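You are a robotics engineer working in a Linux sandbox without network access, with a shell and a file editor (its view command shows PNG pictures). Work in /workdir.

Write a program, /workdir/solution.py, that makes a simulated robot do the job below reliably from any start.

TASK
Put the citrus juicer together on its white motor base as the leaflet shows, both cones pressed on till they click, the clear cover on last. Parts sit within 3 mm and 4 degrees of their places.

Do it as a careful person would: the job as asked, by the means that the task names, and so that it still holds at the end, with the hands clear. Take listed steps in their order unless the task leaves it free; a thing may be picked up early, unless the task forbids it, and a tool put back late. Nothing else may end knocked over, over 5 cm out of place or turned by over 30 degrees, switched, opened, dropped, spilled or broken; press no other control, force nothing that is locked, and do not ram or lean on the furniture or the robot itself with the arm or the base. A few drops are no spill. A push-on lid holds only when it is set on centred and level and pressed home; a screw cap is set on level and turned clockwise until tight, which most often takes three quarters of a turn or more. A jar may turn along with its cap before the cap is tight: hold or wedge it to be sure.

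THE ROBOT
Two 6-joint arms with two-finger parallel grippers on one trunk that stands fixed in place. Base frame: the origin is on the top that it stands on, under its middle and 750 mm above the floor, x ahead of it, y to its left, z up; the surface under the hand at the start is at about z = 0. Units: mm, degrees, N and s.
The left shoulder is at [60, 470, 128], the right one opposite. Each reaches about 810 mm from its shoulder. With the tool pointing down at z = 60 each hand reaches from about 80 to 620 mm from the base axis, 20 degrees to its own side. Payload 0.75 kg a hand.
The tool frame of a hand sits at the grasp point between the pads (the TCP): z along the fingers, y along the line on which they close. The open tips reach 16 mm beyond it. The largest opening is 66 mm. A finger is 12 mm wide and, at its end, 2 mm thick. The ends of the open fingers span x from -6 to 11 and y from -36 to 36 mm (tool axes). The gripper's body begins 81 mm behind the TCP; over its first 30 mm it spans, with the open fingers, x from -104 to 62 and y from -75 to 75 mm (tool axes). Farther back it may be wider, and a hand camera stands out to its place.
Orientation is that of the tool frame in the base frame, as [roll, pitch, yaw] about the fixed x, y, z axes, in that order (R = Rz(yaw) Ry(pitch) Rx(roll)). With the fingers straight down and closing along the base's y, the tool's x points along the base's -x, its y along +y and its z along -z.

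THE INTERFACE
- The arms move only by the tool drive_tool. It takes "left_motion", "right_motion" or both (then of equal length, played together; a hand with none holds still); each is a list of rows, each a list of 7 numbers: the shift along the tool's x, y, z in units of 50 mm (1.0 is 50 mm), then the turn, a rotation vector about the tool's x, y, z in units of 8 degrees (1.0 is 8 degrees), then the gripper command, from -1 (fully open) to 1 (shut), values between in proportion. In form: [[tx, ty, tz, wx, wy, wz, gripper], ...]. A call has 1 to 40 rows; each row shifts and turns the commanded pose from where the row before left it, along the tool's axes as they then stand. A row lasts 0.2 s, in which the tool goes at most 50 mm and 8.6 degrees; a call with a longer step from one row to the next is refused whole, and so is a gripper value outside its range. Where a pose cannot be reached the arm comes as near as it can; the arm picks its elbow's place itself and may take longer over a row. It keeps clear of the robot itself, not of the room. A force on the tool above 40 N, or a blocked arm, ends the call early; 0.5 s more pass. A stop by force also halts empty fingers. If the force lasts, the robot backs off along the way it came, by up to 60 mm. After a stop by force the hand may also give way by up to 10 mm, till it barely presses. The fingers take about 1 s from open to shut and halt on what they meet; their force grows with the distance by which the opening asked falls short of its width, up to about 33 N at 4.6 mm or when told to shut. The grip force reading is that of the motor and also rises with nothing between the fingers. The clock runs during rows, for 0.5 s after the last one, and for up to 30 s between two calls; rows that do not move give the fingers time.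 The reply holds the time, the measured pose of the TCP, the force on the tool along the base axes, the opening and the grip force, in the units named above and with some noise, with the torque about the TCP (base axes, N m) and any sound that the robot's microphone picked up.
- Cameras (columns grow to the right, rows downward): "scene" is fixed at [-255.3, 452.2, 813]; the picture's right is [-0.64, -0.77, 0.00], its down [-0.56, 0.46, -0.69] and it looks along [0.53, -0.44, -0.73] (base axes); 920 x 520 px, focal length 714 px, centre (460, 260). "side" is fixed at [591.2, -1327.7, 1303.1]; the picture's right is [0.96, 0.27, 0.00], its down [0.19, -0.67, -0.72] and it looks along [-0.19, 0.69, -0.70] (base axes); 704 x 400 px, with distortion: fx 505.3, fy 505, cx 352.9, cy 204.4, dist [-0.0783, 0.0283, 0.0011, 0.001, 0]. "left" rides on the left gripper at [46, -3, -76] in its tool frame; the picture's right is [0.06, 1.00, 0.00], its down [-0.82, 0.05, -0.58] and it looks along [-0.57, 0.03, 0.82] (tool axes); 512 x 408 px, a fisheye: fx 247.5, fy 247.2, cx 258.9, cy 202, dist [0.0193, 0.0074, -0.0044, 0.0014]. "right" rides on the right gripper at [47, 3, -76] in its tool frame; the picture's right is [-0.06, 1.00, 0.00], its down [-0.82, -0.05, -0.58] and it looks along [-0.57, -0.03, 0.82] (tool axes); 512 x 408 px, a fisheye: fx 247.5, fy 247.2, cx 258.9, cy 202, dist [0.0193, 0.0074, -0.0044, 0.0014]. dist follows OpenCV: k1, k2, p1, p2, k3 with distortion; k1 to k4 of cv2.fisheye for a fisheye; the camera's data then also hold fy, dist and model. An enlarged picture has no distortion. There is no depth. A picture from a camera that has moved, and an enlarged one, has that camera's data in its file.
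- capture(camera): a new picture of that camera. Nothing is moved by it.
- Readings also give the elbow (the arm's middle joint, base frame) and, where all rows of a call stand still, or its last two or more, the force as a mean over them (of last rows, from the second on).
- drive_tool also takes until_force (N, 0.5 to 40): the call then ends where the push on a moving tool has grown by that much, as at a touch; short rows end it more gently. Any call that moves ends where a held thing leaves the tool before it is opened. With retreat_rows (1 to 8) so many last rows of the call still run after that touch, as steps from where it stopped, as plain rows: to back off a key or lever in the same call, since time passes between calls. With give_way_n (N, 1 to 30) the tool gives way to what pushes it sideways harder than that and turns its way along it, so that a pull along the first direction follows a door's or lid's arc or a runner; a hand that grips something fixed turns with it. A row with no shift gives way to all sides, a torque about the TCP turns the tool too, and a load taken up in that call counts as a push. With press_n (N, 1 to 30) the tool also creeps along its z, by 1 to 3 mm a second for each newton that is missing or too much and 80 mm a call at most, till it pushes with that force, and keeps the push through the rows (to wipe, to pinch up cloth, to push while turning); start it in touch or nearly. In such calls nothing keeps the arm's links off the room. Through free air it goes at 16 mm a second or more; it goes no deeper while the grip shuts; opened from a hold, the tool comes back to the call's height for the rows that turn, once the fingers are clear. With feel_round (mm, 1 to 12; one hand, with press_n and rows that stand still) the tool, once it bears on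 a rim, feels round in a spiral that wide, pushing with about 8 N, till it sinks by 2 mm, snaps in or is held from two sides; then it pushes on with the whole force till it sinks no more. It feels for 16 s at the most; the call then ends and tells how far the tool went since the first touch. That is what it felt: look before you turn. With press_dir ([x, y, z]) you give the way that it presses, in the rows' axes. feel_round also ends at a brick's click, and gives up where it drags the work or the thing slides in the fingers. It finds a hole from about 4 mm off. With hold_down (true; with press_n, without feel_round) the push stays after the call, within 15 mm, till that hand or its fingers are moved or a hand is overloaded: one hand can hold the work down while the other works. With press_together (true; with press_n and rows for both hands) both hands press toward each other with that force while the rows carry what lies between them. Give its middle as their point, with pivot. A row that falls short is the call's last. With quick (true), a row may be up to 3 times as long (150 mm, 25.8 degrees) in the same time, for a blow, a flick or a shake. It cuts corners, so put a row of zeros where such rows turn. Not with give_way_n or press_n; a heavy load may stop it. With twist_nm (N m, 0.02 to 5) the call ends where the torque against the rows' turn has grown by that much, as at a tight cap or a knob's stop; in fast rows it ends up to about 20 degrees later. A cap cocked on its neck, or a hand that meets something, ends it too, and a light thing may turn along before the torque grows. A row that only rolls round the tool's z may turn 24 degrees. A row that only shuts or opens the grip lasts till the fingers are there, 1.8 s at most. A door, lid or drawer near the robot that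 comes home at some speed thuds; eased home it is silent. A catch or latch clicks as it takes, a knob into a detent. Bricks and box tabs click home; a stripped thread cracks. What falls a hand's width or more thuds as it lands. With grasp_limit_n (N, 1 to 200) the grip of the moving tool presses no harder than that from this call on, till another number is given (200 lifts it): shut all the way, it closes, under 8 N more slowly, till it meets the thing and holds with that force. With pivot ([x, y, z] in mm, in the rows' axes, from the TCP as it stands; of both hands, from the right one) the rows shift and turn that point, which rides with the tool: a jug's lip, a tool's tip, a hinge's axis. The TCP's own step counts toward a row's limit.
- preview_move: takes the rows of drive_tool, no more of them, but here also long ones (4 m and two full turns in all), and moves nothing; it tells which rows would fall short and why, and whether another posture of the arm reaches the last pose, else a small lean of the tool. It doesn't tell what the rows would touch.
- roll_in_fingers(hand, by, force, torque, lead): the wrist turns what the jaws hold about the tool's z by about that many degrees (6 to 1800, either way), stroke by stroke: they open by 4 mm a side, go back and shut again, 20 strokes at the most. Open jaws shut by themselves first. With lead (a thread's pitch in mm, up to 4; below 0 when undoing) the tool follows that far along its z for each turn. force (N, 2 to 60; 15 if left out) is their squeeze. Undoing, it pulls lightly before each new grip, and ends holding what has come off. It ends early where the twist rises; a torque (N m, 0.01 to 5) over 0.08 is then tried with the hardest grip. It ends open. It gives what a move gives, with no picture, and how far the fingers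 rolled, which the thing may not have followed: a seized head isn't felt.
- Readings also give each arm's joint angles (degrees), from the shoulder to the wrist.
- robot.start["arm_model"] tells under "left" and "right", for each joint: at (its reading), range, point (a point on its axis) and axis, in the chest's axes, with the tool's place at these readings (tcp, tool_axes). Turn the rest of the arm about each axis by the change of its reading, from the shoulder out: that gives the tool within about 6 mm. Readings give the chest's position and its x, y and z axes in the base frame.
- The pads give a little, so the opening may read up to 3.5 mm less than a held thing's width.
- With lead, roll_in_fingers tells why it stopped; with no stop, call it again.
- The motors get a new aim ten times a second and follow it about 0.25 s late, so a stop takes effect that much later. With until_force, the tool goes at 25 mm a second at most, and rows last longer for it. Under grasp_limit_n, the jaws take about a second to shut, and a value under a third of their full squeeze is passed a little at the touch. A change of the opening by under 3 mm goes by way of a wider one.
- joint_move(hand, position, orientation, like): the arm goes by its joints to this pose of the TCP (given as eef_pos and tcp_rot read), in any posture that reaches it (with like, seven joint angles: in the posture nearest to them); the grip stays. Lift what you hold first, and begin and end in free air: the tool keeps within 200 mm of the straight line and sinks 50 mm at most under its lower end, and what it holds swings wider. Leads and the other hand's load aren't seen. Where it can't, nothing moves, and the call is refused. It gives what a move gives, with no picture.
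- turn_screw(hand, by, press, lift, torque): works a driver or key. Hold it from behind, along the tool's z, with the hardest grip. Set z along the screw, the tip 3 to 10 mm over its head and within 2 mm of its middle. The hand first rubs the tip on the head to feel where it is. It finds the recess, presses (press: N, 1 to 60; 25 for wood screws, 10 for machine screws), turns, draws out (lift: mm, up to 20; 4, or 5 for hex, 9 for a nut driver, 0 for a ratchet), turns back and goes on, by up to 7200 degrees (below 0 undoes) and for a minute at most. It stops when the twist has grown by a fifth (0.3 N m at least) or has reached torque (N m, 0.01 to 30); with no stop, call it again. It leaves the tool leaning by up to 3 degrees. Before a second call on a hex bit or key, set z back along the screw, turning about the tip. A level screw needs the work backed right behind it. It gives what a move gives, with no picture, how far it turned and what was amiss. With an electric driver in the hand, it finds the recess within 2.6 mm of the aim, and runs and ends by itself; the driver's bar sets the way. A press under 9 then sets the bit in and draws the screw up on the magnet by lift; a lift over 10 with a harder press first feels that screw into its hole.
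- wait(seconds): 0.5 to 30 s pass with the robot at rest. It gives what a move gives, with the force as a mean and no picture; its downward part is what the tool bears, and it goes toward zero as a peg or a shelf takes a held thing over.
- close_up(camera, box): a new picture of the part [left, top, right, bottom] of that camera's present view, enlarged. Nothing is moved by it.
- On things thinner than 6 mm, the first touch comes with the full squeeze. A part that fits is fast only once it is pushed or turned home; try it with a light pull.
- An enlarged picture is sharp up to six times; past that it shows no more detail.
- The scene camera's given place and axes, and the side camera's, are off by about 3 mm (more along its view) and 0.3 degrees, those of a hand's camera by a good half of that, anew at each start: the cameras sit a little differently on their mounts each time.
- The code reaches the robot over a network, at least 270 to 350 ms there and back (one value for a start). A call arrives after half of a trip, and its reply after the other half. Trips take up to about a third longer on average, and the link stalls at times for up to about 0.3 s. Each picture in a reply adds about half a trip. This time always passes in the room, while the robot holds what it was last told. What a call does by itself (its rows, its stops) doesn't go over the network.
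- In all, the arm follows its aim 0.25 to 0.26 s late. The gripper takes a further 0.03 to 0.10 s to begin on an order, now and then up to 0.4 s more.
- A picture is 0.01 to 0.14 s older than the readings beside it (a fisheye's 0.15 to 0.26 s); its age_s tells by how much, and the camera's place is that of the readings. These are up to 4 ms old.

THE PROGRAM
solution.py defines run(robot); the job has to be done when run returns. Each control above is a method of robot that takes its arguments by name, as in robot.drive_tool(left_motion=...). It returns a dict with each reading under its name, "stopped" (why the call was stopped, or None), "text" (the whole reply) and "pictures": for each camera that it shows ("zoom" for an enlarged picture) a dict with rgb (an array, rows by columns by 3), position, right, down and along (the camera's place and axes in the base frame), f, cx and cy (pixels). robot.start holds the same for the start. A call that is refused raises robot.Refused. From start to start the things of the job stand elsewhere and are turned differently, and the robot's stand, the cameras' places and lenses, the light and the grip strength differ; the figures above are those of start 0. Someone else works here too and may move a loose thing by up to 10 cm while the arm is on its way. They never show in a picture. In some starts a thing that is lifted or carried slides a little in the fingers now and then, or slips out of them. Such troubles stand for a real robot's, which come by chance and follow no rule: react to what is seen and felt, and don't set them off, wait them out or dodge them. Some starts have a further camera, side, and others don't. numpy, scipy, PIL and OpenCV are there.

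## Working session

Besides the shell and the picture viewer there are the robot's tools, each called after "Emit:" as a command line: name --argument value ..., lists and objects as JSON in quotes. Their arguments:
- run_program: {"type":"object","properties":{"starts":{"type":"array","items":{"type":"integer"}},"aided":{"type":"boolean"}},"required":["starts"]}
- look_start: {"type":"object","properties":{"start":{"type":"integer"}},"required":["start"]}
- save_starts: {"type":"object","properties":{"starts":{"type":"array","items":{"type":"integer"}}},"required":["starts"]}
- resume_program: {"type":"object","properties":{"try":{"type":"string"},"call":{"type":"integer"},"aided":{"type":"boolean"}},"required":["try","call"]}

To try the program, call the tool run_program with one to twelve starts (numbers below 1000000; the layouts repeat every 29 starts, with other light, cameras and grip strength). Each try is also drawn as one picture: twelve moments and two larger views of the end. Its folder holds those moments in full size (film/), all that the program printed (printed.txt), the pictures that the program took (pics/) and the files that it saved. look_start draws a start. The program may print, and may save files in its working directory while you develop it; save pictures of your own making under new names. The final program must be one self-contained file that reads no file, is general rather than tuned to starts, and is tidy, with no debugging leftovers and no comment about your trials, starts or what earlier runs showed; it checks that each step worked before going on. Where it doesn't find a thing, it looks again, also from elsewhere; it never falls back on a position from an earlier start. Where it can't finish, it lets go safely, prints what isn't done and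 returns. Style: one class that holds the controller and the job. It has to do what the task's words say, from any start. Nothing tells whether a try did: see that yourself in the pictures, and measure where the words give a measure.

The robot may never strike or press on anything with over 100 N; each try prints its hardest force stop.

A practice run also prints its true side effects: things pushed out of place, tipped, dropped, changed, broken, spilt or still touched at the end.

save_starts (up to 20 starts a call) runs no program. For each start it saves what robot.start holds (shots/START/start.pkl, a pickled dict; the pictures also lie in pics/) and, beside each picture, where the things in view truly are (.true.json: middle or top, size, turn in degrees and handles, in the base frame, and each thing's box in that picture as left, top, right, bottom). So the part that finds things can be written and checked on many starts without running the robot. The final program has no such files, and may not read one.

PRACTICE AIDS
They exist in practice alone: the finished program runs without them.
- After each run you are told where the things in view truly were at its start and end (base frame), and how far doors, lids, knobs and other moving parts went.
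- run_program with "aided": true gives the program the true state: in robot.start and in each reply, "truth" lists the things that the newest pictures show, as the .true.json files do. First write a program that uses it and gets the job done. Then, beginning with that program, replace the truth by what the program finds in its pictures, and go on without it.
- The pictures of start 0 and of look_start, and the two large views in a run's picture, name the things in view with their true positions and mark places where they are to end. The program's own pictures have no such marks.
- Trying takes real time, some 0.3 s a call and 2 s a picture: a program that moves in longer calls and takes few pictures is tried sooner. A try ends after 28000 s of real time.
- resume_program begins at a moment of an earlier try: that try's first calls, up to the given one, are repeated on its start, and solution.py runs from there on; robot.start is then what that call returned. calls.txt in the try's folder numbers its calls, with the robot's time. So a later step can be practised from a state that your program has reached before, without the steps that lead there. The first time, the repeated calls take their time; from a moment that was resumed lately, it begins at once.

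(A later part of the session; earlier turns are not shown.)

```bash
cd /workdir && cat src/p6_job.py src/p9_tail.py; cat dev/harness.py dev/off.py dev/ed.py
```

```text
    # ---------------------------------------------------------------- handling

    def inspect(self, arm, part, least=.5):
        return self.measure(self.photograph(arm, self.surroundings(part, 12)), part, least)

    def look_round(self, arm, part):
        """Refines the known parts with one wide picture, and checks that this one still stands where it stood."""
        self.review(self.photograph(arm))
        if part.pose is None:
            raise self.Trouble(f'the {part.name} is no longer where it stood')

    def holding(self, arm):
        return arm.held is not None and .45 * arm.held.shape.width < arm.opening < arm.held.shape.width + 10

    def gauge_grasp(self, arm):
        """Measures how the held part lies in the fingers; it may have slid."""
        part = arm.held
        if not self.holding(arm):
            raise self.Trouble(f'the {part.name} is not between the fingers')
        view = self.photograph(arm, self.surroundings(part, 12))
        tool = self.tool(arm, view.q)
        expected = tool @ arm.grasp
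        lever = np.eye(6)
        lever[:3, 3:] = np.cross(np.eye(3), expected[:3, 3] - apply(tool, FINGERTIP)).T
        result = self.fit_part(view, part, expected, lever @ spread(1.5, 1.5, 3, 3) @ lever.T)
        for doubt in (spread(4, 6, 10, 8), spread(3, 4, 22, 15)):
            if result.share < .7:
                slid = self.fit_part(view, part, expected, lever @ doubt @ lever.T)
                result = slid if slid.share > result.share + .15 else result
        if result.share > .45 and result.count >= 20:
            arm.grasp = invert(tool) @ result.pose
            return True
        return False

    def off_seat(self, part):
        """How far a part is beside the juicer's axis, how far above its seat, and how much it leans."""
        pose = self.whereabouts(part)
        miss = pose[:3, 3] - self.parts['base'].pose[:3, 3]
        return norm(miss[:2]), miss[2] - part.shape.seat, np.arccos(min(pose[2, 2], 1))

    def near_seat(self, part):
        beside, above, lean = self.off_seat(part)
        return beside < 4.5 and abs(above) < 3.5 and lean < 6 * DEG

    def pick(self, part):
        """Grips a part and lifts it, unless it only has to be set right on its seat."""
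        shape, plan = part.shape, self.plan(part)
        arm, clear = plan.arm, self.top_of(part) - apply(part.pose @ plan.grasp, FINGERTIP)[2]

        def goal(lift=0.):
            return raised(part.pose @ plan.grasp, lift)

        for other in self.arms:
            if other is not arm:
                self.park(other)
        self.set_opening(arm, 66)
        lifts = [lift for lift in (140, 110, 80) if self.freedom(arm, self.joints_for(arm, goal(lift))) > 0]
        self.go_to(arm, goal(max(lifts + [clear + 25])), still=2)
        self.look_round(arm, part)
        self.glide(arm, goal(clear + 25), still=2)
        if not self.inspect(arm, part).accepted:
            part.pose = None
            raise self.Trouble(f'the {part.name} is no longer where it stood')
        self.set_opening(arm, shape.gape)
        play = min((shape.gape - shape.width - 3) / 7, 2.5)
        self.glide(arm, goal(clear + 3))
        self.settle(arm, goal(clear + 3), across=play, height=4)
        if self.lower(arm, goal(), stride=10, across=play) > 2.5:
            raise self.Trouble(f'the fingers meet something on the way to the {part.name}')
        self.look_round(arm, part)
        self.settle(arm, goal(), across=.9)
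        self.set_opening(arm, 0)
        lift = not self.near_seat(part)
        part.origin = part.pose if lift else part.origin
        arm.held, arm.grasp, part.pose = part, invert(self.tool(arm)) @ part.pose, None
        if lift and self.holding(arm):
            self.glide(arm, raised(self.tool(arm), 30), speed=40, still=2)
        if not self.gauge_grasp(arm):
            raise self.Trouble(f'the {part.name} is not seen in the fingers')

    def pass_gate(self, arm, goal, gate):
        """Centres the held part over an edge and sinks it past; where it catches, tries again a little to the side."""
        part = arm.held
        if self.whereabouts(part)[2, 3] > gate + 13:
            self.glide(arm, goal(gate + 7), speed=40)
        for radius, angle in [(0, 0)] + [(1.2 + .15 * i, 137 * i * DEG) for i in range(9)]:
            aside, point = frame((radius * np.cos(angle), radius * np.sin(angle), 0)), arm.grasp[:3, 3]
            self.settle(arm, aside @ goal(gate + 3), point, across=.6, height=2)
            left = self.lower(arm, aside @ goal(max(gate - 4, part.shape.seat)), point, stride=3.6, across=.8)
            if left < 2.2 or self.clicked():
                return
            self.gauge_grasp(arm)
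            self.look_round(arm, self.parts['base'])
        raise self.Trouble(f'the {part.name} catches on the way down')

    def place(self, arm):
        """Brings the held part down on its seat, presses it on if it is a cone, and lets go."""
        part, shape, base = arm.held, arm.held.shape, self.parts['base']
        hover, yaw = self.stack_top() + HOVER, np.arctan2(*self.whereabouts(part)[1::-1, 0])

        def goal(height):
            return self.seat_of(part, height) @ yawed(yaw) @ invert(arm.grasp)

        if not self.near_seat(part):
            cost, yaw = self.placing(arm, part, arm.grasp, self.seat_of(part), hover - shape.seat)
            if cost > 200:
                self.put_down(arm)
                raise self.Trouble(f'the {part.name} cannot be put on as it is held')
            self.go_to(arm, goal(hover), still=2)
            if not self.gauge_grasp(arm):
                raise self.Trouble(f'the {part.name} is not seen in the fingers')
            self.look_round(arm, base)
            for gate in shape.gates:
                self.pass_gate(arm, goal, gate)
        elif not shape.clicks:
            for _ in range(2):
                self.settle(arm, raised(goal(shape.seat), 3.5), arm.grasp[:3, 3], across=.5)
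                self.gauge_grasp(arm)
        for _ in range(3):
            self.lower(arm, goal(shape.seat), arm.grasp[:3, 3], stride=4, across=.7)
            if shape.clicks and not self.clicked():
                self.press(arm, 3)
            self.gauge_grasp(arm)
            if self.near_seat(part) or self.clicked():
                break
            self.look_round(arm, base)
        if self.off_seat(part)[1] > 8:
            raise self.Trouble(f'the {part.name} does not go down on its seat')
        for force in (8, 13, 18) if shape.clicks else ():
            if not self.clicked() and self.near_seat(part):
                self.press(arm, force)
                self.gauge_grasp(arm)
                part.presses += 1
        self.release(arm, shape.seat)

    def put_down(self, arm):
        """Sets the held part down where it was taken."""
        part, spot = arm.held, arm.held.origin
        cost, yaw = self.placing(arm, part, arm.grasp, frame(spot[:3, 3] * (1, 1, 0)), 40)
        if cost < 200 and spot[2, 2] > .9:
            spot = frame(spot[:3, 3] * (1, 1, 0)) @ yawed(yaw)
        self.go_to(arm, raised(spot, 40) @ invert(arm.grasp))
        self.lower(arm, spot @ invert(arm.grasp), arm.grasp[:3, 3], stride=8, across=3)
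        self.release(arm, spot[2, 3])

    def release(self, arm, height):
        """Opens the fingers on a part that rests at this height, and lifts them clear of it."""
        part, pose = arm.held, self.whereabouts(arm.held)
        self.set_opening(arm, part.shape.width + 12)
        arm.held = None
        upright = turn(np.cross(pose[:3, 2], UP) * (pose[2, 2] > .8))
        self.expect(part, frame((*pose[:2, 3], height), upright @ pose[:3, :3]), spread(1.5, 1, 1, 5))
        for other in self.parts.values():
            if other.seated and other.name != 'base':
                self.doubt[other.slot, other.slot] += spread(.5, 0, .4 if other.name == 'spindle' else 0, 2)
        self.withdraw(arm)
        self.set_opening(arm, 66)

    def withdraw(self, arm):
        """Draws a hand, and what it holds, straight up till it is above the parts round it."""
        tip = apply(self.tool(arm), FINGERTIP)
        lowest = self.surroundings(arm.held, 0)[:, 2].min() if arm.held else tip[2]
        tops = [self.top_of(part) for part in self.parts.values()
                if part.pose is not None and norm((part.pose[:3, 3] - tip)[:2]) < 110]
        rise = max(tops + [50]) + HOVER - lowest
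        if rise > 2:
            self.glide(arm, raised(self.tool(arm), rise), 50 if arm.held else 100, still=1)

    def park(self, arm):
        if norm(self.miss(arm, self.home(arm), FINGERTIP)[:3]) > 30:
            self.go_to(arm, self.home(arm))

    # ---------------------------------------------------------------- the job

    def look_from_side(self, arm, part):
        """Measures a seated part against the base, in a slanting picture that shows both."""
        base = self.parts['base']
        middle = base.pose[:3, 3] + UP * self.top_of(part) / 2
        heading = np.arctan2(*(middle - arm.shoulder)[1::-1])
        self.go_to(arm, hand_pose(middle, heading, 35 * DEG) @ frame((0, 0, -175)), still=2)
        level = turn(np.cross(part.pose[:3, 2], UP)) @ part.pose[:3, :3]
        self.expect(part, frame((*part.pose[:2, 3], part.shape.seat), level), spread(1, .2, .15, 5))
        self.review(self.photograph(arm, np.r_[self.surroundings(base, 6), self.surroundings(part, 6)]))

    def confirm(self, arm, part, tolerance):
        """Checks by eye that the part sits level, centred and low enough, and by ear that a cone has clicked."""
        self.review(self.photograph(arm))
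        seen = part.pose is not None and self.inspect(arm, part, least=.45).accepted
        if part.shape.clicks and self.clicked():
            return
        if not seen:
            part.pose = None
            raise self.Trouble(f'the {part.name} is not seen in its place')
        beside, above, lean = self.off_seat(part)
        if beside > 4 or above > 2.5 or lean > 3.5 * DEG:
            raise self.Trouble(f'the {part.name} sits askew')
        if part.shape.clicks:
            if part.presses < 6 or above > .7:
                raise self.Trouble(f'the {part.name} has not clicked')
            print(f'The {part.name} is pressed down to its seat, but no click was heard.')
        if part.name == 'cover':
            self.look_from_side(arm, part)
            if part.pose is None or self.off_seat(part)[0] > tolerance:
                raise self.Trouble(f'the {part.name} sits off centre')

    def recover(self):
        """Draws the hands back from whatever they were at."""
        for arm in self.arms:
            if arm.held and not self.holding(arm):
                arm.held = None
                self.set_opening(arm, 30)
            elif arm.held and self.clicked():
                self.release(arm, arm.held.shape.seat)
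            self.withdraw(arm)

    def install(self, part):
        self.heard = ''
        for attempt in range(8):
            try:
                if attempt:
                    self.recover()
                if not (part.shape.clicks and self.clicked()):
                    self.survey(part)
                    if not any(arm.held for arm in self.arms):
                        self.pick(part)
                    arm = next(arm for arm in self.arms if arm.held)
                    self.place(arm)
                    self.confirm(arm, part, tolerance=min(1.7 + .3 * attempt, 2.7))
                if part.pose is None:
                    self.expect(part, self.seat_of(part), spread(1, .5, .5, 5))
                part.seated = True
                return
            except self.troubles as trouble:
                reason = str(trouble)
                self.note('TROUBLE', trouble)
        raise self.Trouble(reason)

    def run(self):
        try:
            for arm in self.arms:
                self.anchor(arm)
            for name in ORDER[1:]:
                self.install(self.parts[name])
        except self.troubles as trouble:
            left = ', '.join(name for name, part in self.parts.items() if not part.seated)
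            print(f'Not in place: {left}; {trouble}.')
        try:
            self.recover()
            for arm in self.arms:
                if arm.held:
                    self.put_down(arm)
                self.park(arm)
        except self.troubles as trouble:
            print(f'The hands are not parked: {trouble}.')

    def note(self, *words):
        pass

def run(robot):
    Juicer(robot).run()
import sys,pickle,time,copy,json,traceback; sys.path.insert(0,'/workdir/dev')
import numpy as np, cv2
from PIL import Image
import juicer
from juicer import *
np.set_printoptions(precision=1,suppress=True,linewidth=200)
NAMES={'base':'juicer motor base','spindle':'drive spindle','jug':'juicer jug','strainer':'pulp strainer','sweep':'pulp sweep','small cone':'small juicing cone','large cone':'large juicing cone','cover':'juicer cover','leaflet':'leaflet'}
SHORT={v:k for k,v in NAMES.items()}
def truepose(t):
    k=SHORT[t['name']]; p=np.array(t['centre'],float); p[2]=t['foot_top_z'][0]; a=np.radians(t['yaw']); u=np.array([np.cos(a),np.sin(a),0]); w=np.array([-u[1],u[0],0])
    if k=='jug': p+=u*16
    if k=='sweep': p-=u*12
    if k=='leaflet': p-=w*96
    return frame(p,turn([0,0,a]))
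class Spy:
    def __init__(s,robot): s.robot=robot; s.start=robot.start; s.Refused=robot.Refused; s.n=0; s.truth={}; s.clock=0; s.take(robot.start)
    def take(s,r):
        s.clock=r.get('clock',s.clock)
        for t in r.get('truth',None) or []:
            if t['name'] in SHORT: s.truth[SHORT[t['name']]]=t
    def __getattr__(s,name):
        if name.startswith('__'): raise AttributeError(name)
        def f(**k):
            s.n+=1; r=getattr(s.robot,name)(**k); s.take(r)
            extra=[l for l in r['text'].split('\n') if l and not l.startswith(('left','right','chest','clock','truth'))]
            if 'heard' in r['text'] or r['stopped'] or name not in('capture','close_up') and extra: s.owner.note('!!',name,r['stopped'],extra)
            return r
        return f
class Dev(Juicer):
    verbose=1; keep=True
    def __init__(s,robot):
        super().__init__(Spy(robot)); s.log=open('log.txt','w') if hasattr(robot,'capture') else sys.stdout; s.robot.owner=s
    def photograph(s,arm,points=None):
        v=super().photograph(arm,points); v.n=s.robot.n; v.drawn=None
        if s.keep: s.dump('v%03d.pkl'%v.n,view=Bag(**{**vars(v),'image':None,'logs':None,'arm':arm.name,'rgb':v.rgb}))
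        return v
    def view(s,p):
        v=Juicer.view(p); v.rgb=p['rgb']; return v
    def dump(s,name,**more):
        pickle.dump(dict(arms=[Bag(**{**vars(a),'lens':None}) for a in s.arms],parts=s.parts,doubt=s.doubt,leaflet=s.leaflet,n=s.robot.n,truth=s.robot.truth,**more),open(name,'wb'))
    def checkpoint(s,name):
        s.dump('ck_%s.pkl'%name.replace(' ','_'),start=s.robot.start); s.note('checkpoint',name)
    def restore(s,path):
        d=pickle.load(open(path,'rb')); s.arms,s.parts,s.doubt,s.leaflet=d['arms'],d['parts'],d['doubt'],d['leaflet']; s.robot.n=d['n']; s.robot.truth={**d['truth'],**s.robot.truth}; s.robot.start=d['start']
        for p in s.parts.values(): p.shape=SHAPES[p.name]
    def overlay(s,v,r):
        if not hasattr(r,'edges') or not hasattr(v,'n'): return
        if v.drawn is None:
            v.drawn=cv2.resize(v.rgb,None,fx=1.5,fy=1.5,interpolation=cv2.INTER_CUBIC)
        u=s.project(v,apply(r.pose,r.edges[:,:3]))
        for a,g,iv in zip(u,r.good,r.in_view):
            if iv: cv2.circle(v.drawn,(int(a[0]*1.5),int(a[1]*1.5)),1,(0,255,255) if g else (255,0,0),-1)
        Image.fromarray(v.drawn).save('o%03d.jpg'%v.n,quality=88)
    def fit_part(s,v,part,e,d,**k):
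        r=super().fit_part(v,part,e,d,**k); s.overlay(v,r); s.last=r; return r
    def err(s,name,pose):
        t=s.robot.truth.get(name)
        if not t: return ''
        per={'jug':360,'sweep':120}.get(name); yaw=' yaw %.0f'%((np.degrees(np.arctan2(pose[1,0],pose[0,0]))-t['yaw']+per/2)%per-per/2) if per else ''
        return 'err %s tilt %.1f/%s'%(pose[:3,3]-truepose(t)[:3,3],np.degrees(np.arccos(min(1,pose[2,2]))),t['tilt'])+yaw
    def measure(s,v,part,*a,**k):
        old=part.pose; r=super().measure(v,part,*a,**k)
        if s.verbose and r.shown>5: s.note(' ',v.arm.name[0],'measure',part.name,'share %.2f n %d seen %.1f surp %.1f'%(r.share,r.count,r.seen,r.surprise),'OK' if r.accepted else 'NO','shift',between(old,r.pose)*np.r_[1,1,1,[1/DEG]*3],s.err(part.name,part.pose))
        return r
    def gauge_grasp(s,arm,*a,**k):
        old=arm.grasp; ok=super().gauge_grasp(arm,*a,**k); r=s.last
        s.note('  gauge',arm.held.name,ok,'share %.2f n %d'%(r.share,r.count),'change(tool)',between(old,arm.grasp)*np.r_[1,1,1,[1/DEG]*3],'opening',arm.opening,s.err(arm.held.name,s.whereabouts(arm.held)))
        return ok
    def nudge(s,arm,goal,point,*a,**k):
        q=arm.q; b=s.miss(arm,goal,point); super().nudge(arm,goal,point,*a,**k)
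        if s.verbose>1: s.note('    nudge',b[:3],'->',s.miss(arm,goal,point)*np.r_[1,1,1,[1/DEG]*3],'way',arm.way,'bias',(arm.bias/DEG*10).round().astype(int))
    def plan(s,part,*a,**k):
        t=time.time(); p=super().plan(part,*a,**k); s.note('plan',part.name,p.arm.name,'lean %.0f cost %.1f'%(p.lean/DEG,p.cost),'q',s.joints_for(p.arm,part.pose@p.grasp)/DEG,'%.1fs'%(time.time()-t)); return p
    def note(s,*w):
        print('[%d %.0fs]'%(s.robot.n,s.robot.clock),*[round(x,2) if isinstance(x,float) else x for x in w],file=s.log,flush=True)
        if w[0] in('TROUBLE','!!'): print('[%d %.0fs]'%(s.robot.n,s.robot.clock),*w)
        if w[0]=='TROUBLE':
            if not isinstance(w[1],RuntimeError): traceback.print_exc()
            s.checkpoint('trouble%d'%s.robot.n)
    def install(s,part):
        s.checkpoint(part.name); super().install(part)
        t=s.robot.truth.get(part.name); b=s.robot.truth.get('base')
        s.note('DONE',part.name,'est',(part.pose-s.parts['base'].pose)[:3,3] if part.pose is not None else None,*(('true',(truepose(t)-truepose(b))[:3,3],t['tilt']) if t and b else ()))
    def identify(s,part,views):
        super().identify(part,views); s.note('identify',part.name,None if part.pose is None else (part.pose[:3,3],s.err(part.name,part.pose)))
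    def pass_gate(s,arm,goal,gate):
        n=s.robot.n; super().pass_gate(arm,goal,gate); s.note('  gate',gate,'calls',s.robot.n-n,s.whereabouts(arm.held)[:3,3])
    def press(s,arm,force):
        a=s.tool(arm); super().press(arm,force); s.note('  press',force,between(a,s.tool(arm))[:3],s.clicked())
    def release(s,arm,h):
        s.note('  release',arm.held.name,s.whereabouts(arm.held)[:3,3]-s.seat_of(arm.held)[:3,3]); super().release(arm,h)
class Dropper(Dev):
    """practice only: lets go of parts on their way, to try the recovery"""
    drops={}; until=None
    def follow(s,arm,path,still=0):
        if arm.held and arm.held.name in s.drops and len(path)>12:
            k=int(s.drops.pop(arm.held.name)*len(path)); super().follow(arm,path[:k])
            s.note('!!','drop',arm.held.name,s.whereabouts(arm.held)[:3,3])
            s.set_opening(arm,arm.held.shape.width+14); s.set_opening(arm,0); path=path[k:]
        super().follow(arm,path,still)
    def install(s,part):
        if s.until and ORDER.index(part.name)>ORDER.index(s.until): return
        super().install(part)
    def note(s,*w):
        super().note(*w)
        if w[0]=='identify' and s.surveys>1:
            t=s.robot.truth.get(w[1]); print('  identify',w[1:],{k:t[k] for k in ('centre','tilt','yaw')})
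import sys,glob,os; sys.path.insert(0,'/workdir/dev')
from harness import *
class Fake:
    Refused=Exception
def load(path):
    d=pickle.load(open(path,'rb')); f=Fake()
    f.start=d.get('start') or pickle.load(open(sorted(glob.glob(os.path.dirname(path)+'/ck_*.pkl'))[0],'rb'))['start']
    s=Dev(f); s.arms,s.parts,s.doubt,s.leaflet=d['arms'],d['parts'],d['doubt'],d['leaflet']; s.robot.truth=d['truth']
    for p in s.parts.values(): p.shape=SHAPES[p.name]
    s.saved=d.get('view')
    return s
def survey(run):
    """controller in the state after the mount calibration, and the wide views"""
    s=load(run+'/ck_end.pkl'); views=[]
    for f in sorted(glob.glob(run+'/v*.pkl')):
        v=pickle.load(open(f,'rb'))['view']
        if v.fisheye is None: continue
        v.image=cv2.GaussianBlur(v.rgb.astype(np.float32),(0,0),.8); v.logs=np.log(cv2.GaussianBlur(v.image,(0,0),1.2)+10); v.arm=s.arms[v.arm=='right']; s.correct(v); views.append(v)
    s.overlay=lambda *a:None
    return s,views
def revive(s,f):
    v=pickle.load(open(f,'rb'))['view']
    v.image=cv2.GaussianBlur(v.rgb.astype(np.float32),(0,0),.8); v.logs=np.log(cv2.GaussianBlur(v.image,(0,0),1.2)+10); v.arm=s.arms[v.arm=='right']; s.correct(v); v.masks={}; v.arm.table=getattr(v.arm,'table',np.log([202.,162,116])); s.find_table_colour(v); return v
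def first_survey(run):
    fs=[f for f in sorted(glob.glob(run+'/v*.pkl'))[:8] if pickle.load(open(f,'rb'))['view'].fisheye is not None][:6]
    s=load(fs[-1]); s.overlay=lambda *a:None; s.verbose=0
    return s,[revive(s,f) for f in fs]
RUNS=[r for r in sorted(glob.glob('/workdir/runs/0*')) if int(os.path.basename(r)[:3])>=18 and len(glob.glob(r+'/v*.pkl'))>=8]
def sub(path,old,new):
    p='/workdir/src/'+path; s=open(p).read(); assert s.count(old)==1,(path,old,s.count(old)); open(p,'w').write(s.replace(old,new))
def method(path,name,new):
    """replaces a method (with its decorator)"""
    import re
    p='/workdir/src/'+path; s=open(p).read()
    m=re.search(r'(    @staticmethod\n)?    def %s\(.*?(?=\n    @staticmethod\n|\n    def |\n    # ----|\Z)'%name,s,re.S); assert m,name
    open(p,'w').write(s[:m.start()]+new.strip('\n')+'\n'+s[m.end():])
```

```bash
cd /workdir && ls runs/027_start52 runs/027_start53 && grep -v nudge runs/027_start52/log.txt | cut -c1-220 | sed -n 1,200p | grep -v "measure" 
```

```text
runs/027_start52:
calls.txt
ck_spindle.pkl
ck_trouble40.pkl
ck_trouble57.pkl
film
film.png
log.txt
o007.jpg
o009.jpg
o011.jpg
o015.jpg
o017.jpg
o019.jpg
o022.jpg
o024.jpg
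o031.jpg
o036.jpg
o044.jpg
o046.jpg
o048.jpg
o052.jpg
o054.jpg
o056.jpg
pics
printed.txt
solution.py
v006.pkl
v007.pkl
v009.pkl
v011.pkl
v014.pkl
v015.pkl
v017.pkl
v019.pkl
v022.pkl
v024.pkl
v031.pkl
v036.pkl
v044.pkl
v046.pkl
v048.pkl
v052.pkl
v054.pkl
v056.pkl

runs/027_start53:
calls.txt
ck_spindle.pkl
ck_trouble105.pkl
ck_trouble161.pkl
ck_trouble217.pkl
ck_trouble249.pkl
ck_trouble307.pkl
ck_trouble363.pkl
ck_trouble419.pkl
ck_trouble46.pkl
film
film.png
log.txt
o007.jpg
o009.jpg
o011.jpg
o015.jpg
o017.jpg
o019.jpg
o022.jpg
o024.jpg
o031.jpg
o042.jpg
o050.jpg
o052.jpg
o054.jpg
o058.jpg
o060.jpg
o062.jpg
o065.jpg
o067.jpg
o069.jpg
o072.jpg
o074.jpg
o076.jpg
o079.jpg
o081.jpg
o083.jpg
o086.jpg
o088.jpg
o090.jpg
o093.jpg
o095.jpg
o097.jpg
o100.jpg
o102.jpg
o107.jpg
o109.jpg
o111.jpg
o114.jpg
o116.jpg
o118.jpg
o121.jpg
o123.jpg
o125.jpg
o128.jpg
o130.jpg
o132.jpg
o135.jpg
o137.jpg
o139.jpg
o142.jpg
o144.jpg
o146.jpg
o149.jpg
o151.jpg
o153.jpg
o156.jpg
o158.jpg
o163.jpg
o165.jpg
o167.jpg
o170.jpg
o172.jpg
o174.jpg
o177.jpg
o179.jpg
o181.jpg
o184.jpg
o186.jpg
o188.jpg
o191.jpg
o193.jpg
o195.jpg
o198.jpg
o200.jpg
o202.jpg
o205.jpg
o207.jpg
o209.jpg
o212.jpg
o214.jpg
o219.jpg
o221.jpg
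o223.jpg
o226.jpg
o228.jpg
o230.jpg
o233.jpg
o235.jpg
o237.jpg
o240.jpg
o242.jpg
o244.jpg
o247.jpg
o249.jpg
o253.jpg
o255.jpg
o257.jpg
o260.jpg
o262.jpg
o264.jpg
o267.jpg
o269.jpg
o271.jpg
o274.jpg
o276.jpg
o278.jpg
o281.jpg
o283.jpg
o285.jpg
o288.jpg
o290.jpg
o292.jpg
o295.jpg
o297.jpg
o299.jpg
o302.jpg
o304.jpg
o309.jpg
o311.jpg
o313.jpg
o316.jpg
o318.jpg
o320.jpg
o323.jpg
o325.jpg
o327.jpg
o330.jpg
o332.jpg
o334.jpg
o337.jpg
o339.jpg
o341.jpg
o344.jpg
o346.jpg
o348.jpg
o351.jpg
o353.jpg
o355.jpg
o358.jpg
o360.jpg
o365.jpg
o367.jpg
o369.jpg
o372.jpg
o374.jpg
o376.jpg
o379.jpg
o381.jpg
o383.jpg
o386.jpg
o388.jpg
o390.jpg
o393.jpg
o395.jpg
o397.jpg
o400.jpg
o402.jpg
o404.jpg
o407.jpg
o409.jpg
o411.jpg
o414.jpg
o416.jpg
pics
printed.txt
solution.py
v006.pkl
v007.pkl
v009.pkl
v011.pkl
v014.pkl
v015.pkl
v017.pkl
v019.pkl
v022.pkl
v024.pkl
v031.pkl
v042.pkl
v050.pkl
v052.pkl
v054.pkl
v058.pkl
v060.pkl
v062.pkl
v065.pkl
v067.pkl
v069.pkl
v072.pkl
v074.pkl
v076.pkl
v079.pkl
v081.pkl
v083.pkl
v086.pkl
v088.pkl
v090.pkl
v093.pkl
v095.pkl
v097.pkl
v100.pkl
v102.pkl
v104.pkl
v107.pkl
v109.pkl
v111.pkl
v114.pkl
v116.pkl
v118.pkl
v121.pkl
v123.pkl
v125.pkl
v128.pkl
v130.pkl
v132.pkl
v135.pkl
v137.pkl
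v139.pkl
v142.pkl
v144.pkl
v146.pkl
v149.pkl
v151.pkl
v153.pkl
v156.pkl
v158.pkl
v160.pkl
v163.pkl
v165.pkl
v167.pkl
v170.pkl
v172.pkl
v174.pkl
v177.pkl
v179.pkl
v181.pkl
v184.pkl
v186.pkl
v188.pkl
v191.pkl
v193.pkl
v195.pkl
v198.pkl
v200.pkl
v202.pkl
v205.pkl
v207.pkl
v209.pkl
v212.pkl
v214.pkl
v216.pkl
v219.pkl
v221.pkl
v223.pkl
v226.pkl
v228.pkl
v230.pkl
v233.pkl
v235.pkl
v237.pkl
v240.pkl
v242.pkl
v244.pkl
v247.pkl
v249.pkl
v253.pkl
v255.pkl
v257.pkl
v260.pkl
v262.pkl
v264.pkl
v267.pkl
v269.pkl
v271.pkl
v274.pkl
v276.pkl
v278.pkl
v281.pkl
v283.pkl
v285.pkl
v288.pkl
v290.pkl
v292.pkl
v295.pkl
v297.pkl
v299.pkl
v302.pkl
v304.pkl
v306.pkl
v309.pkl
v311.pkl
v313.pkl
v316.pkl
v318.pkl
v320.pkl
v323.pkl
v325.pkl
v327.pkl
v330.pkl
v332.pkl
v334.pkl
v337.pkl
v339.pkl
v341.pkl
v344.pkl
v346.pkl
v348.pkl
v351.pkl
v353.pkl
v355.pkl
v358.pkl
v360.pkl
v362.pkl
v365.pkl
v367.pkl
v369.pkl
v372.pkl
v374.pkl
v376.pkl
v379.pkl
v381.pkl
v383.pkl
v386.pkl
v388.pkl
v390.pkl
v393.pkl
v395.pkl
v397.pkl
v400.pkl
v402.pkl
v404.pkl
v407.pkl
v409.pkl
v411.pkl
v414.pkl
v416.pkl
v418.pkl
[2 2s] checkpoint spindle
[20 35s] identify cover (array([ 276.4, -413.6,   -0. ]), 'err [ -1.6 -12.6  -0. ] tilt 0.0/0')
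[20 35s] identify jug (array([186.6, 149. ,  -0. ]), 'err [ 4.3 -2.8 -0. ] tilt 0.0/0 yaw 1')
[20 35s] identify strainer (array([ 176.5, -225.7,   -0. ]), 'err [ 3.5 -5.7 -0. ] tilt 0.0/0')
[20 35s] identify base (array([168.9, -46. ,   0. ]), 'err [ 1.9 -5.   0. ] tilt 0.0/0')
[20 35s] identify large cone (array([363.8,  40.5,  -0. ]), 'err [ 3.8 -3.5 -0. ] tilt 0.0/0')
[20 35s] identify small cone (array([ 389.4, -116.9,   -0. ]), 'err [ 2.4 -4.9 -0. ] tilt 0.0/0')
[20 35s] identify spindle (array([ 309.7, -156.4,   -0. ]), 'err [ 2.7 -3.4 -0. ] tilt 0.0/0')
[20 35s] identify sweep (array([401.3, 270.2,  -0. ]), 'err [ 2.2 -2.  -0. ] tilt 0.0/0 yaw 3')
[20 35s] plan spindle right lean 0 cost 0.0 q [ 51.2  15.  100.7   0.4  65.9   3.1] 0.9s
[36 90s]   gauge spindle True share 0.97 n 84 change(tool) [-0.3  0.3 -0.4 -0.8  0.2 -0. ] opening 8.6 err [ 3.7  1.2 -0.3] tilt 0.6/1
[37 94s] !! drop spindle [226.3 -67.6 106. ]
[40 101s] TROUBLE the spindle is not between the fingers
[40 101s] checkpoint trouble40
[57 134s] identify spindle (array([547.2, 193.5,  12.4]), 'err [380.2 235.5 -27.6] tilt 95.6/95')
[57 134s] TROUBLE no hand can bring the spindle to its place
[57 134s] checkpoint trouble57
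[57 134s] TROUBLE no hand can bring the spindle to its place
[57 134s] checkpoint trouble57
[57 134s] TROUBLE no hand can bring the spindle to its place
[57 134s] checkpoint trouble57
[57 134s] TROUBLE no hand can bring the spindle to its place
[57 134s] checkpoint trouble57
[57 134s] TROUBLE no hand can bring the spindle to its place
[57 134s] checkpoint trouble57
[57 134s] TROUBLE no hand can bring the spindle to its place
[57 134s] checkpoint trouble57
[57 134s] TROUBLE no hand can bring the spindle to its place
[57 134s] checkpoint trouble57
```

```bash
cd /workdir && grep -v nudge runs/027_start55/log.txt | cut -c1-220 | awk '/checkpoint cover/{f=1} f' | grep -v "measure \(spindle\|jug\|sweep\|small\|large\)" | tail -80; cat dev/mont.py
```

```text
[410 843s] checkpoint cover
[410 843s] plan cover right lean -10 cost 1.0 q [ 15.6 -13.9 135.1  -2.7  69.8   1.8] 1.2s
[413 855s]   r measure base share 0.80 n 36 seen 0.4 surp 0.6 OK shift [ 0.2  0.7  0.7  0.1 -0.  -0. ] err [ 2.3  0.2 -0. ] tilt 0.0/0
[413 855s]   r measure cover share 1.00 n 95 seen 1.0 surp 1.5 OK shift [ 0.1  0.9 -0.6 -0.1 -0.1 -0.4] err [ 0.3 -0.5 -0. ] tilt 0.0/0
[415 859s]   r measure cover share 1.00 n 138 seen 0.9 surp 1.7 OK shift [ 0.7  0.8  0.2 -0.2 -0.3 -0.5] err [ 0.4 -0.2 -0. ] tilt 0.0/0
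[420 866s]   r measure cover share 1.00 n 151 seen 0.8 surp 2.1 OK shift [ 0.4  0.3  0.8 -0.3 -0.3  0.7] err [ 0.3 -0.1  0. ] tilt 0.0/0
[423 871s]   gauge cover True share 1.00 n 126 change(tool) [-0.1 -0.8 -0.4  0.6 -0.2  0.1] opening 22.2 err [1.1 0.3 1.5] tilt 1.1/1
[424 876s] !! drop cover [ 314.5 -180.5  163.4]
[425 878s] !! drive_tool None ['heard: thud']
[427 884s] TROUBLE the cover is not between the fingers
[427 884s] checkpoint trouble427
[444 919s]   l measure base share 0.84 n 46 seen 0.8 surp 0.3 OK shift [ 0.2 -0.1  0.  -0.1 -0.  -0. ] err [ 2.4  0.2 -0. ] tilt 0.0/0
[444 919s]   l measure strainer share 0.82 n 91 seen 0.8 surp 0.6 OK shift [ 0.4 -0.3  0.3 -0.1  0.   0. ] err [ 1.8  1.4 -0.1] tilt 0.3/0
[444 919s]   l measure base share 0.90 n 35 seen 0.5 surp 0.3 OK shift [-0.3 -0.3  0.2 -0.1  0.  -0. ] err [ 2.3  0.2 -0.1] tilt 0.0/0
[444 919s]   r measure base share 0.72 n 33 seen 0.7 surp 0.3 OK shift [ 0.2  0.2  0.1  0.1 -0.1  0. ] err [ 2.3  0.2 -0. ] tilt 0.0/0
[444 919s]   r measure strainer share 0.81 n 85 seen 0.6 surp 0.1 OK shift [-0.  -0.1 -0.  -0.   0.   0. ] err [ 1.8  1.4 -0.1] tilt 0.3/0
[444 919s]   r measure base share 0.76 n 25 seen 0.5 surp 0.2 OK shift [-0.1  0.1  0.1  0.   0.  -0. ] err [ 2.4  0.3 -0. ] tilt 0.0/0
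[444 919s]   r measure strainer share 0.78 n 61 seen 0.5 surp 0.6 OK shift [-0.5  0.1  0.1 -0.  -0.   0. ] err [ 1.7  1.4 -0.1] tilt 0.3/0
[444 919s]   r measure cover share 1.00 n 83 seen 1.0 surp 0.5 OK shift [-0.4  2.  -0.3 -0.1 -0.1  0.1] err [ 2.6  0.9 -0. ] tilt 0.0/0
[444 919s]   l measure cover share 1.00 n 60 seen 1.0 surp 0.5 OK shift [-0.9 -0.7  0.   0.   0.  -0.1] err [ 2.4  0.6 -0. ] tilt 0.0/0
[444 919s]   r measure cover share 1.00 n 85 seen 1.0 surp 0.9 OK shift [-0.4  0.6 -0.4 -0.1 -0.1  0.2] err [ 2.2  1.1 -0. ] tilt 0.0/0
[444 919s] identify cover (array([ 320.2, -176.9,   -0. ]), 'err [ 2.2  1.1 -0. ] tilt 0.0/0')
[444 919s] plan cover right lean 10 cost 0.0 q [ 49.7   7.1 110.8  -3.4  53.2  -1.7] 0.7s
[446 929s]   r measure base share 0.77 n 76 seen 1.0 surp 0.5 OK shift [-0.2 -0.3 -0.   0.1  0.  -0. ] err [ 2.4  0.3 -0. ] tilt 0.0/0
[446 929s]   r measure strainer share 0.85 n 103 seen 0.7 surp 0.6 OK shift [-0.3 -0.1  0.1  0.1  0.1  0.1] err [ 1.7  1.4 -0.1] tilt 0.3/0
[446 929s]   r measure cover share 1.00 n 95 seen 0.9 surp 1.2 OK shift [-0.3 -0.5 -0.6 -0.1 -0.   0.2] err [ 2.   0.7 -0. ] tilt 0.0/0
[448 935s]   r measure cover share 1.00 n 141 seen 0.9 surp 1.2 OK shift [ 0.6  0.4  0.2 -0.1 -0.3  0.1] err [ 2.2  0.9 -0. ] tilt 0.0/0
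[453 942s]   r measure base share 0.66 n 39 seen 0.2 surp 0.5 NO shift [ 0.2  0.3  0.2 -0.   0.  -0. ] err [ 2.4  0.3 -0. ] tilt 0.0/0
[453 942s]   r measure cover share 1.00 n 152 seen 0.8 surp 1.2 OK shift [ 0.3  0.2  0.4 -0.1 -0.3  2.9] err [ 2.1  1.  -0. ] tilt 0.0/0
[457 949s]   gauge cover True share 0.99 n 112 change(tool) [-0.5  0.6 -0.7  0.4 -0.2 -0. ] opening 22.0 err [2.  0.8 0.5] tilt 0.4/0
[459 957s]   gauge cover True share 1.00 n 113 change(tool) [0.1 0.  0.1 0.  0.2 0. ] opening 22.0 err [ 0.8  1.8 -0. ] tilt 0.1/0
[460 957s]   r measure strainer share 0.87 n 192 seen 1.0 surp 1.2 OK shift [ 0.3 -0.8 -0.6 -0.3 -0.  -0. ] err [ 1.7  1.3 -0.1] tilt 0.3/0
[466 971s]   gate 122 calls 6 [209.6 -37.  117.4]
[469 974s]   gauge cover True share 0.98 n 111 change(tool) [ 0.  -0.2 -0.   0.2  0.  -0. ] opening 22.0 err [ 2.4  1.9 -0.3] tilt 0.3/0
[469 974s]   release cover [-0.  -0.4 -0. ]
[473 980s]   r measure strainer share 0.79 n 210 seen 1.0 surp 0.7 OK shift [ 0.3 -0.5 -0.1 -0.2 -0.  -0. ] err [ 1.8  1.2 -0.1] tilt 0.3/0
[473 980s]   r measure cover share 0.98 n 141 seen 0.9 surp 0.9 OK shift [ 0.1 -0.8 -0.8 -0.1 -0.3  0.1] err [ 2.4  1.2 -0.9] tilt 0.2/0
[474 980s]   r measure cover share 0.99 n 142 seen 0.9 surp 0.3 OK shift [ 0.1 -0.  -0.2 -0.  -0.   0.1] err [ 2.5  1.2 -0.9] tilt 0.2/0
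[476 986s]   r measure base share 0.82 n 144 seen 1.0 surp 0.9 OK shift [ 0.4 -0.3 -0.1  0.2 -0.3  0.2] err [ 2.4  0.3 -0.1] tilt 0.0/0
[476 986s]   r measure strainer share 0.82 n 290 seen 1.0 surp 1.4 OK shift [-0.1 -0.3 -0.7 -0.  -0.   0. ] err [ 1.8  1.2 -0.2] tilt 0.3/0
[476 986s]   r measure cover share 0.71 n 168 seen 1.0 surp 1.8 OK shift [-0.5 -1.4 -0.1 -0.4 -0.1  2.2] err [ 2.1  0.3 -0.3] tilt 0.0/0
[476 986s] TROUBLE the cover sits off centre
[476 986s] checkpoint trouble476
[476 986s] plan cover right lean 10 cost 0.0 q [71.9 13.2 79.4 -2.4 78.6 -8.1] 0.7s
[478 994s]   r measure strainer share 0.76 n 134 seen 1.0 surp 0.4 OK shift [ 0.1 -0.4 -0.  -0.1  0.  -0. ] err [ 1.9  1.3 -0.2] tilt 0.3/0
[478 994s]   r measure cover share 1.00 n 98 seen 0.9 surp 1.2 OK shift [-0.  -0.  -0.5 -0.3 -0.  -0.1] err [ 2.1  0.3 -0.3] tilt 0.0/0
[480 998s]   r measure cover share 0.97 n 139 seen 0.9 surp 1.8 OK shift [ 0.6  0.6 -0.6 -0.2 -0.2 -0.3] err [ 2.1  0.4 -0.4] tilt 0.1/0
[485 1006s]   r measure strainer share 0.68 n 182 seen 0.8 surp 0.8 OK shift [ 0.2 -0.4 -0.  -0.1 -0.1 -0. ] err [ 1.9  1.2 -0.1] tilt 0.3/0
[485 1006s]   r measure cover share 0.98 n 147 seen 0.8 surp 1.6 OK shift [ 0.3  0.5 -0.2 -0.2 -0.1 -0.3] err [ 2.2  0.6 -0.4] tilt 0.1/0
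[487 1010s]   gauge cover True share 0.98 n 111 change(tool) [-1.3  0.4 -0.2  0.3 -0.1 -0.1] opening 22.4 err [2.1 2.  0. ] tilt 0.4/0
[496 1022s]   gauge cover True share 0.96 n 108 change(tool) [ 0.   0.  -0.   0.1  0.1 -0. ] opening 22.4 err [2.1 2.8 0.6] tilt 0.8/1
[505 1034s]   gauge cover True share 0.93 n 105 change(tool) [ 0.  0. -0. -0.  0.  0.] opening 22.4 err [2.3 2.3 1.2] tilt 1.1/1
[508 1038s]   gauge cover True share 0.98 n 109 change(tool) [ 1.2  0.1 -0.2 -0.1  0.9  0. ] opening 22.4 err [ 2.4  2.  -0.1] tilt 0.6/0
[508 1038s]   release cover [-0.2 -1.5  0.2]
[512 1044s]   r measure strainer share 0.74 n 198 seen 1.0 surp 1.3 OK shift [-0.1 -0.9  0.  -0.1 -0.  -0. ] err [ 1.8  1.7 -0.1] tilt 0.3/0
[512 1044s]   r measure cover share 0.99 n 150 seen 0.9 surp 0.8 OK shift [-0.1 -1.  -0.5 -0.1 -0.2 -0.5] err [ 2.3  2.1 -0.7] tilt 0.2/0
[513 1044s]   r measure cover share 0.99 n 147 seen 0.9 surp 0.3 OK shift [ 0.  -0.1 -0.1 -0.1 -0.   0. ] err [ 2.3  2.1 -0.7] tilt 0.2/0
[515 1050s]   r measure base share 0.84 n 148 seen 1.0 surp 1.0 OK shift [ 0.2 -0.5 -0.1  0.2 -0.3  0.3] err [ 2.6  0.5 -0. ] tilt 0.0/0
[515 1050s]   r measure strainer share 0.82 n 292 seen 1.0 surp 1.3 OK shift [-0.2 -0.5 -0.5 -0.  -0.  -0. ] err [ 1.7  1.6 -0.1] tilt 0.3/0
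[515 1050s]   r measure cover share 0.73 n 174 seen 1.0 surp 1.7 OK shift [-0.4 -1.1 -0.1 -0.4 -0.1 -4.1] err [ 2.   1.4 -0.3] tilt 0.0/0
[515 1050s] TROUBLE the cover sits off centre
[515 1050s] checkpoint trouble515
[515 1050s] plan cover right lean 10 cost 0.0 q [72.2 13.  79.8 -3.2 78.5 -3.5] 0.9s
[517 1058s]   r measure strainer share 0.76 n 136 seen 1.0 surp 0.6 OK shift [ 0.1 -0.6  0.  -0.1 -0.  -0. ] err [ 1.8  1.7 -0.1] tilt 0.3/0
[517 1058s]   r measure cover share 1.00 n 104 seen 0.9 surp 1.2 OK shift [-0.1 -0.  -0.6 -0.2 -0.   0.1] err [ 2.   1.4 -0.3] tilt 0.0/0
[519 1063s]   r measure cover share 0.98 n 138 seen 0.9 surp 1.8 OK shift [ 0.6  0.6 -0.7 -0.1 -0.2  0.4] err [ 2.1  1.5 -0.4] tilt 0.1/0
[526 1074s]   r measure strainer share 0.68 n 179 seen 0.8 surp 1.0 NO shift [ 0.  -0.5  0.1 -0.1 -0.1 -0. ] err [ 1.8  1.7 -0.1] tilt 0.3/0
[526 1074s]   r measure cover share 0.98 n 147 seen 0.8 surp 0.9 OK shift [ 0.3  0.3 -0.1 -0.1 -0.2  0.1] err [ 2.1  1.6 -0.4] tilt 0.1/0
[528 1078s]   gauge cover True share 0.98 n 110 change(tool) [-1.2 -0.6 -0.   0.4 -0.2 -0.1] opening 22.1 err [ 2.   2.6 -0.1] tilt 0.5/0
[532 1084s]   gauge cover True share 0.91 n 101 change(tool) [ 0.1 -0.  -0.   0.   0.1  0. ] opening 22.1 err [2.  2.8 1.1] tilt 0.7/1
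[533 1084s]   gauge cover True share 0.91 n 101 change(tool) [ 0. -0. -0.  0.  0. -0.] opening 22.1 err [2.1 2.8 1.1] tilt 0.7/1
[535 1088s]   gauge cover True share 0.92 n 101 change(tool) [ 0.7 -0.1 -0.2  0.1  0.6 -0. ] opening 22.1 err [ 2.1  2.6 -0.1] tilt 0.3/0
[535 1088s]   release cover [-0.5 -0.   0.2]
[539 1094s]   r measure strainer share 0.78 n 207 seen 1.0 surp 0.9 OK shift [ 0.1 -0.7  0.  -0.1 -0.  -0. ] err [ 1.8  1.3 -0. ] tilt 0.3/0
[539 1094s]   r measure cover share 0.92 n 135 seen 0.8 surp 0.9 OK shift [ 0.3 -1.2 -0.5 -0.2 -0.2 -0. ] err [ 2.3  1.6 -0.7] tilt 0.2/0
[540 1094s]   r measure cover share 0.91 n 134 seen 0.8 surp 0.4 OK shift [ 0.1 -0.1 -0.1 -0.1 -0.1 -0. ] err [ 2.3  1.6 -0.7] tilt 0.2/0
[542 1100s]   r measure base share 0.82 n 144 seen 1.0 surp 0.9 OK shift [ 0.3 -0.2  0.2  0.2 -0.2  0.2] err [2.6 0.7 0. ] tilt 0.0/0
[542 1100s]   r measure strainer share 0.82 n 288 seen 1.0 surp 0.8 OK shift [ 0.1 -0.2 -0.4 -0.  -0.  -0. ] err [ 1.8  1.4 -0.1] tilt 0.3/0
[542 1100s]   r measure cover share 0.72 n 147 seen 1.0 surp 1.5 OK shift [ 0.3  0.6 -0.5 -0.  -0.3  1.6] err [ 2.4  1.8 -0.4] tilt 0.0/0
[542 1100s] DONE cover est [ -0.2  -1.  115.6] true [  0.  -2. 116.] 0
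import sys,glob; sys.path.insert(0,'/workdir/dev')
from vis import montage
from PIL import Image,ImageDraw
d=sys.argv[1]; sc=float(sys.argv[2]); cols=int(sys.argv[3]); ims=[]
fs=[f for n in sys.argv[4:] for f in (glob.glob('%s/o%03d.jpg'%(d,int(n))) if n.isdigit() else sorted(glob.glob(d+'/'+n)))]
for f in fs:
    im=Image.open(f).convert('RGB'); im=im.resize((int(im.width*sc),int(im.height*sc)),Image.LANCZOS); ImageDraw.Draw(im).text((4,4),f.split('/')[-1],fill=(255,255,0)); ims.append(im)
montage(ims,cols,'/workdir/pics/m.png'); print(len(ims))
```

```bash
cd /workdir && grep -l "not between" runs/0[12]*/log.txt; for f in $(grep -l "not between\|thud" runs/01*/log.txt runs/02[0-6]*/log.txt); do echo == $f; grep -B6 -A3 "not between\|thud" $f | grep -v nudge | cut -c1-200 | head -30; done; cat runs/027_start53/printed.txt | head -30
```

```text
runs/020_start40/log.txt
runs/027_start52/log.txt
runs/027_start53/log.txt
runs/027_start54/log.txt
runs/027_start55/log.txt
== runs/020_start40/log.txt
[22 64s]   l measure large cone share 1.00 n 34 seen 1.0 surp 0.7 OK shift [-2.4  1.2 -1.6  0.3 -0.1 -0.2] err [ 0.3  0.4 -0. ] tilt 0.0/0
[24 68s]   l measure spindle share 0.51 n 41 seen 0.6 surp 5.3 OK shift [-12.7   0.5  -2.3  -0.   -0.5  -0.2] err [-173.2  471.    -0. ] tilt 0.0/0
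[31 82s] TROUBLE the spindle is not between the fingers
[31 82s] checkpoint trouble31
[49 118s]   l measure base share 0.86 n 65 seen 0.5 surp 0.3 OK shift [ 0.2  0.3  0.2 -0.1 -0.1  0. ] err [ 0.6 -0.5  0. ] tilt 0.0/0
[49 118s]   l measure jug share 0.88 n 129 seen 1.0 surp 0.6 OK shift [-0.3 -0.2  0.6 -0.  -0.   0. ] err [-1.4  0.5  0. ] tilt 0.0/0
--
[82 193s] TROUBLE the spindle is not between the fingers
[82 193s] checkpoint trouble82
[100 228s]   l measure base share 0.86 n 70 seen 0.5 surp 0.3 OK shift [-0.1  0.2 -0.  -0.1 -0.  -0.1] err [-1.4 -1.   0.2] tilt 0.0/0
[100 228s]   l measure jug share 0.90 n 131 seen 1.0 surp 0.5 OK shift [-0.3  0.   0.3 -0.   0.   0.1] err [-2.6  0.1  0. ] tilt 0.0/0
--
[104 240s]   l measure spindle share 0.58 n 44 seen 0.6 surp 3.3 OK shift [-3.9  1.3 -0.4 -0.4 -0.1  1.9] err [-168.3  467.5    0. ] tilt 0.0/0
[112 255s] TROUBLE the spindle is not between the fingers
[112 255s] checkpoint trouble112
[130 290s]   l measure jug share 0.88 n 129 seen 1.0 surp 0.6 OK shift [-0.6  0.1  0.4 -0.   0.  -0. ] err [-2.3 -0.1  0. ] tilt 0.0/0
[130 290s]   l measure strainer share 0.81 n 99 seen 1.0 surp 0.7 OK shift [ 0.6  0.5 -0.8  0.   0.   0.1] err [-1.8 -1.6 -0.1] tilt 0.0/0
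/workdir/runs/027_start53
{'spindle': 0.7}
[43 105s] !! drop spindle [288.3  -4.6 101. ]
[46 111s] TROUBLE the spindle is not between the fingers
  identify ('spindle', None) {'centre': [290.0, -4.0, 100.0], 'tilt': 0, 'yaw': 120.0}
  identify ('spindle', None) {'centre': [290.0, -4.0, 100.0], 'tilt': 0, 'yaw': 120.0}
  identify ('spindle', None) {'centre': [290.0, -4.0, 100.0], 'tilt': 0, 'yaw': 120.0}
  identify ('spindle', None) {'centre': [290.0, -4.0, 100.0], 'tilt': 0, 'yaw': 120.0}
[105 299s] TROUBLE the spindle is not to be found
  identify ('spindle', None) {'centre': [290.0, -4.0, 100.0], 'tilt': 0, 'yaw': 120.0}
  identify ('spindle', None) {'centre': [290.0, -4.0, 100.0], 'tilt': 0, 'yaw': 120.0}
  identify ('spindle', None) {'centre': [290.0, -4.0, 100.0], 'tilt': 0, 'yaw': 120.0}
  identify ('spindle', None) {'centre': [290.0, -4.0, 100.0], 'tilt': 0, 'yaw': 120.0}
[161 522s] TROUBLE the spindle is not to be found
  identify ('spindle', None) {'centre': [290.0, -4.0, 100.0], 'tilt': 0, 'yaw': 120.0}
  identify ('spindle', None) {'centre': [290.0, -4.0, 100.0], 'tilt': 0, 'yaw': 120.0}
  identify ('spindle', None) {'centre': [290.0, -4.0, 100.0], 'tilt': 0, 'yaw': 120.0}
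  identify ('spindle', None) {'centre': [290.0, -4.0, 100.0], 'tilt': 0, 'yaw': 120.0}
[217 744s] TROUBLE the spindle is not to be found
  identify ('spindle', None) {'centre': [290.0, -4.0, 100.0], 'tilt': 0, 'yaw': 120.0}
  identify ('spindle', (array([ 297. , -129.2,   12.3]), 'err [   7.  -125.2  -39.7] tilt 96.4/0')) {'centre': [290.0, -4.0, 100.0], 'tilt': 0, 'yaw': 120.0}
[249 893s] TROUBLE the spindle is no longer where it stood
  identify ('spindle', None) {'centre': [290.0, -4.0, 100.0], 'tilt': 0, 'yaw': 120.0}
  identify ('spindle', None) {'centre': [290.0, -4.0, 100.0], 'tilt': 0, 'yaw': 120.0}
  identify ('spindle', None) {'centre': [290.0, -4.0, 100.0], 'tilt': 0, 'yaw': 120.0}
  identify ('spindle', None) {'centre': [290.0, -4.0, 100.0], 'tilt': 0, 'yaw': 120.0}
[307 1094s] TROUBLE the spindle is not to be found
  identify ('spindle', None) {'centre': [290.0, -4.0, 100.0], 'tilt': 0, 'yaw': 120.0}
  identify ('spindle', None) {'centre': [290.0, -4.0, 100.0], 'tilt': 0, 'yaw': 120.0}
  identify ('spindle', None) {'centre': [290.0, -4.0, 100.0], 'tilt': 0, 'yaw': 120.0}
```

```bash
cd /workdir && ls runs; grep -il "thud\|lost\|left the tool\|leaves\|slipped\|dropped" runs/*/printed.txt runs/*/log.txt runs/*/calls.txt 2>/dev/null; grep -h TROUBLE runs/01*/printed.txt runs/02[0-6]*/printed.txt | sed 's/\[[0-9 s]*\]//' | sort | uniq -c | sort -rn | head -30
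```

```text
003_start27
004_start0
005_start0
005_start18
006_start18
007_start12
007_start17
007_start5
008_start18
008_start21
008_start5
009_start18
010_start18
010_start5
010_start7
011_start5
012_start5
013_start1
013_start2
013_start3
013_start4
014_start0
015_start0
016_start0
016_start5
017_start0
017_start12
017_start18
017_start5
018_start30
018_start31
018_start32
018_start33
018_start35
018_start36
018_start38
018_start39
018_start42
018_start54
019_start40
019_start41
019_start43
019_start44
020_start40
020_start41
020_start45
020_start46
020_start47
020_start48
020_start49
020_start50
024_start46
024_start48
024_start51
024_start52
025_start46
025_start48
025_start51
025_start52
026_start46
026_start51
027_start52
027_start53
027_start54
027_start55
runs/019_start43/printed.txt
runs/020_start48/printed.txt
runs/027_start54/printed.txt
runs/027_start55/printed.txt
runs/019_start43/log.txt
runs/020_start48/log.txt
runs/027_start54/log.txt
runs/027_start55/log.txt
     12  TROUBLE the left arm finds no free way
      8  TROUBLE the small cone has not clicked
      8  TROUBLE the large cone has not clicked
      8  TROUBLE the cover is no longer where it stood
      7  TROUBLE the sweep does not go down on its seat
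      5  TROUBLE the large cone is not to be found
      3  TROUBLE the spindle is not between the fingers
      2  TROUBLE the strainer sits off centre
      2  TROUBLE the spindle is no longer where it stood
      2  TROUBLE the small cone is no longer where it stood
      1  TROUBLE the sweep is no longer where it stood
      1  TROUBLE the left arm was stopped (stopped in row 7 (left hand): the held thing left the tool; the commanded pose is now the measured one)
      1  TROUBLE the left arm was stopped (stopped in row 13 (left hand): the held thing left the tool; the commanded pose is now the measured one)
      1  TROUBLE a part is no longer where it stood
```

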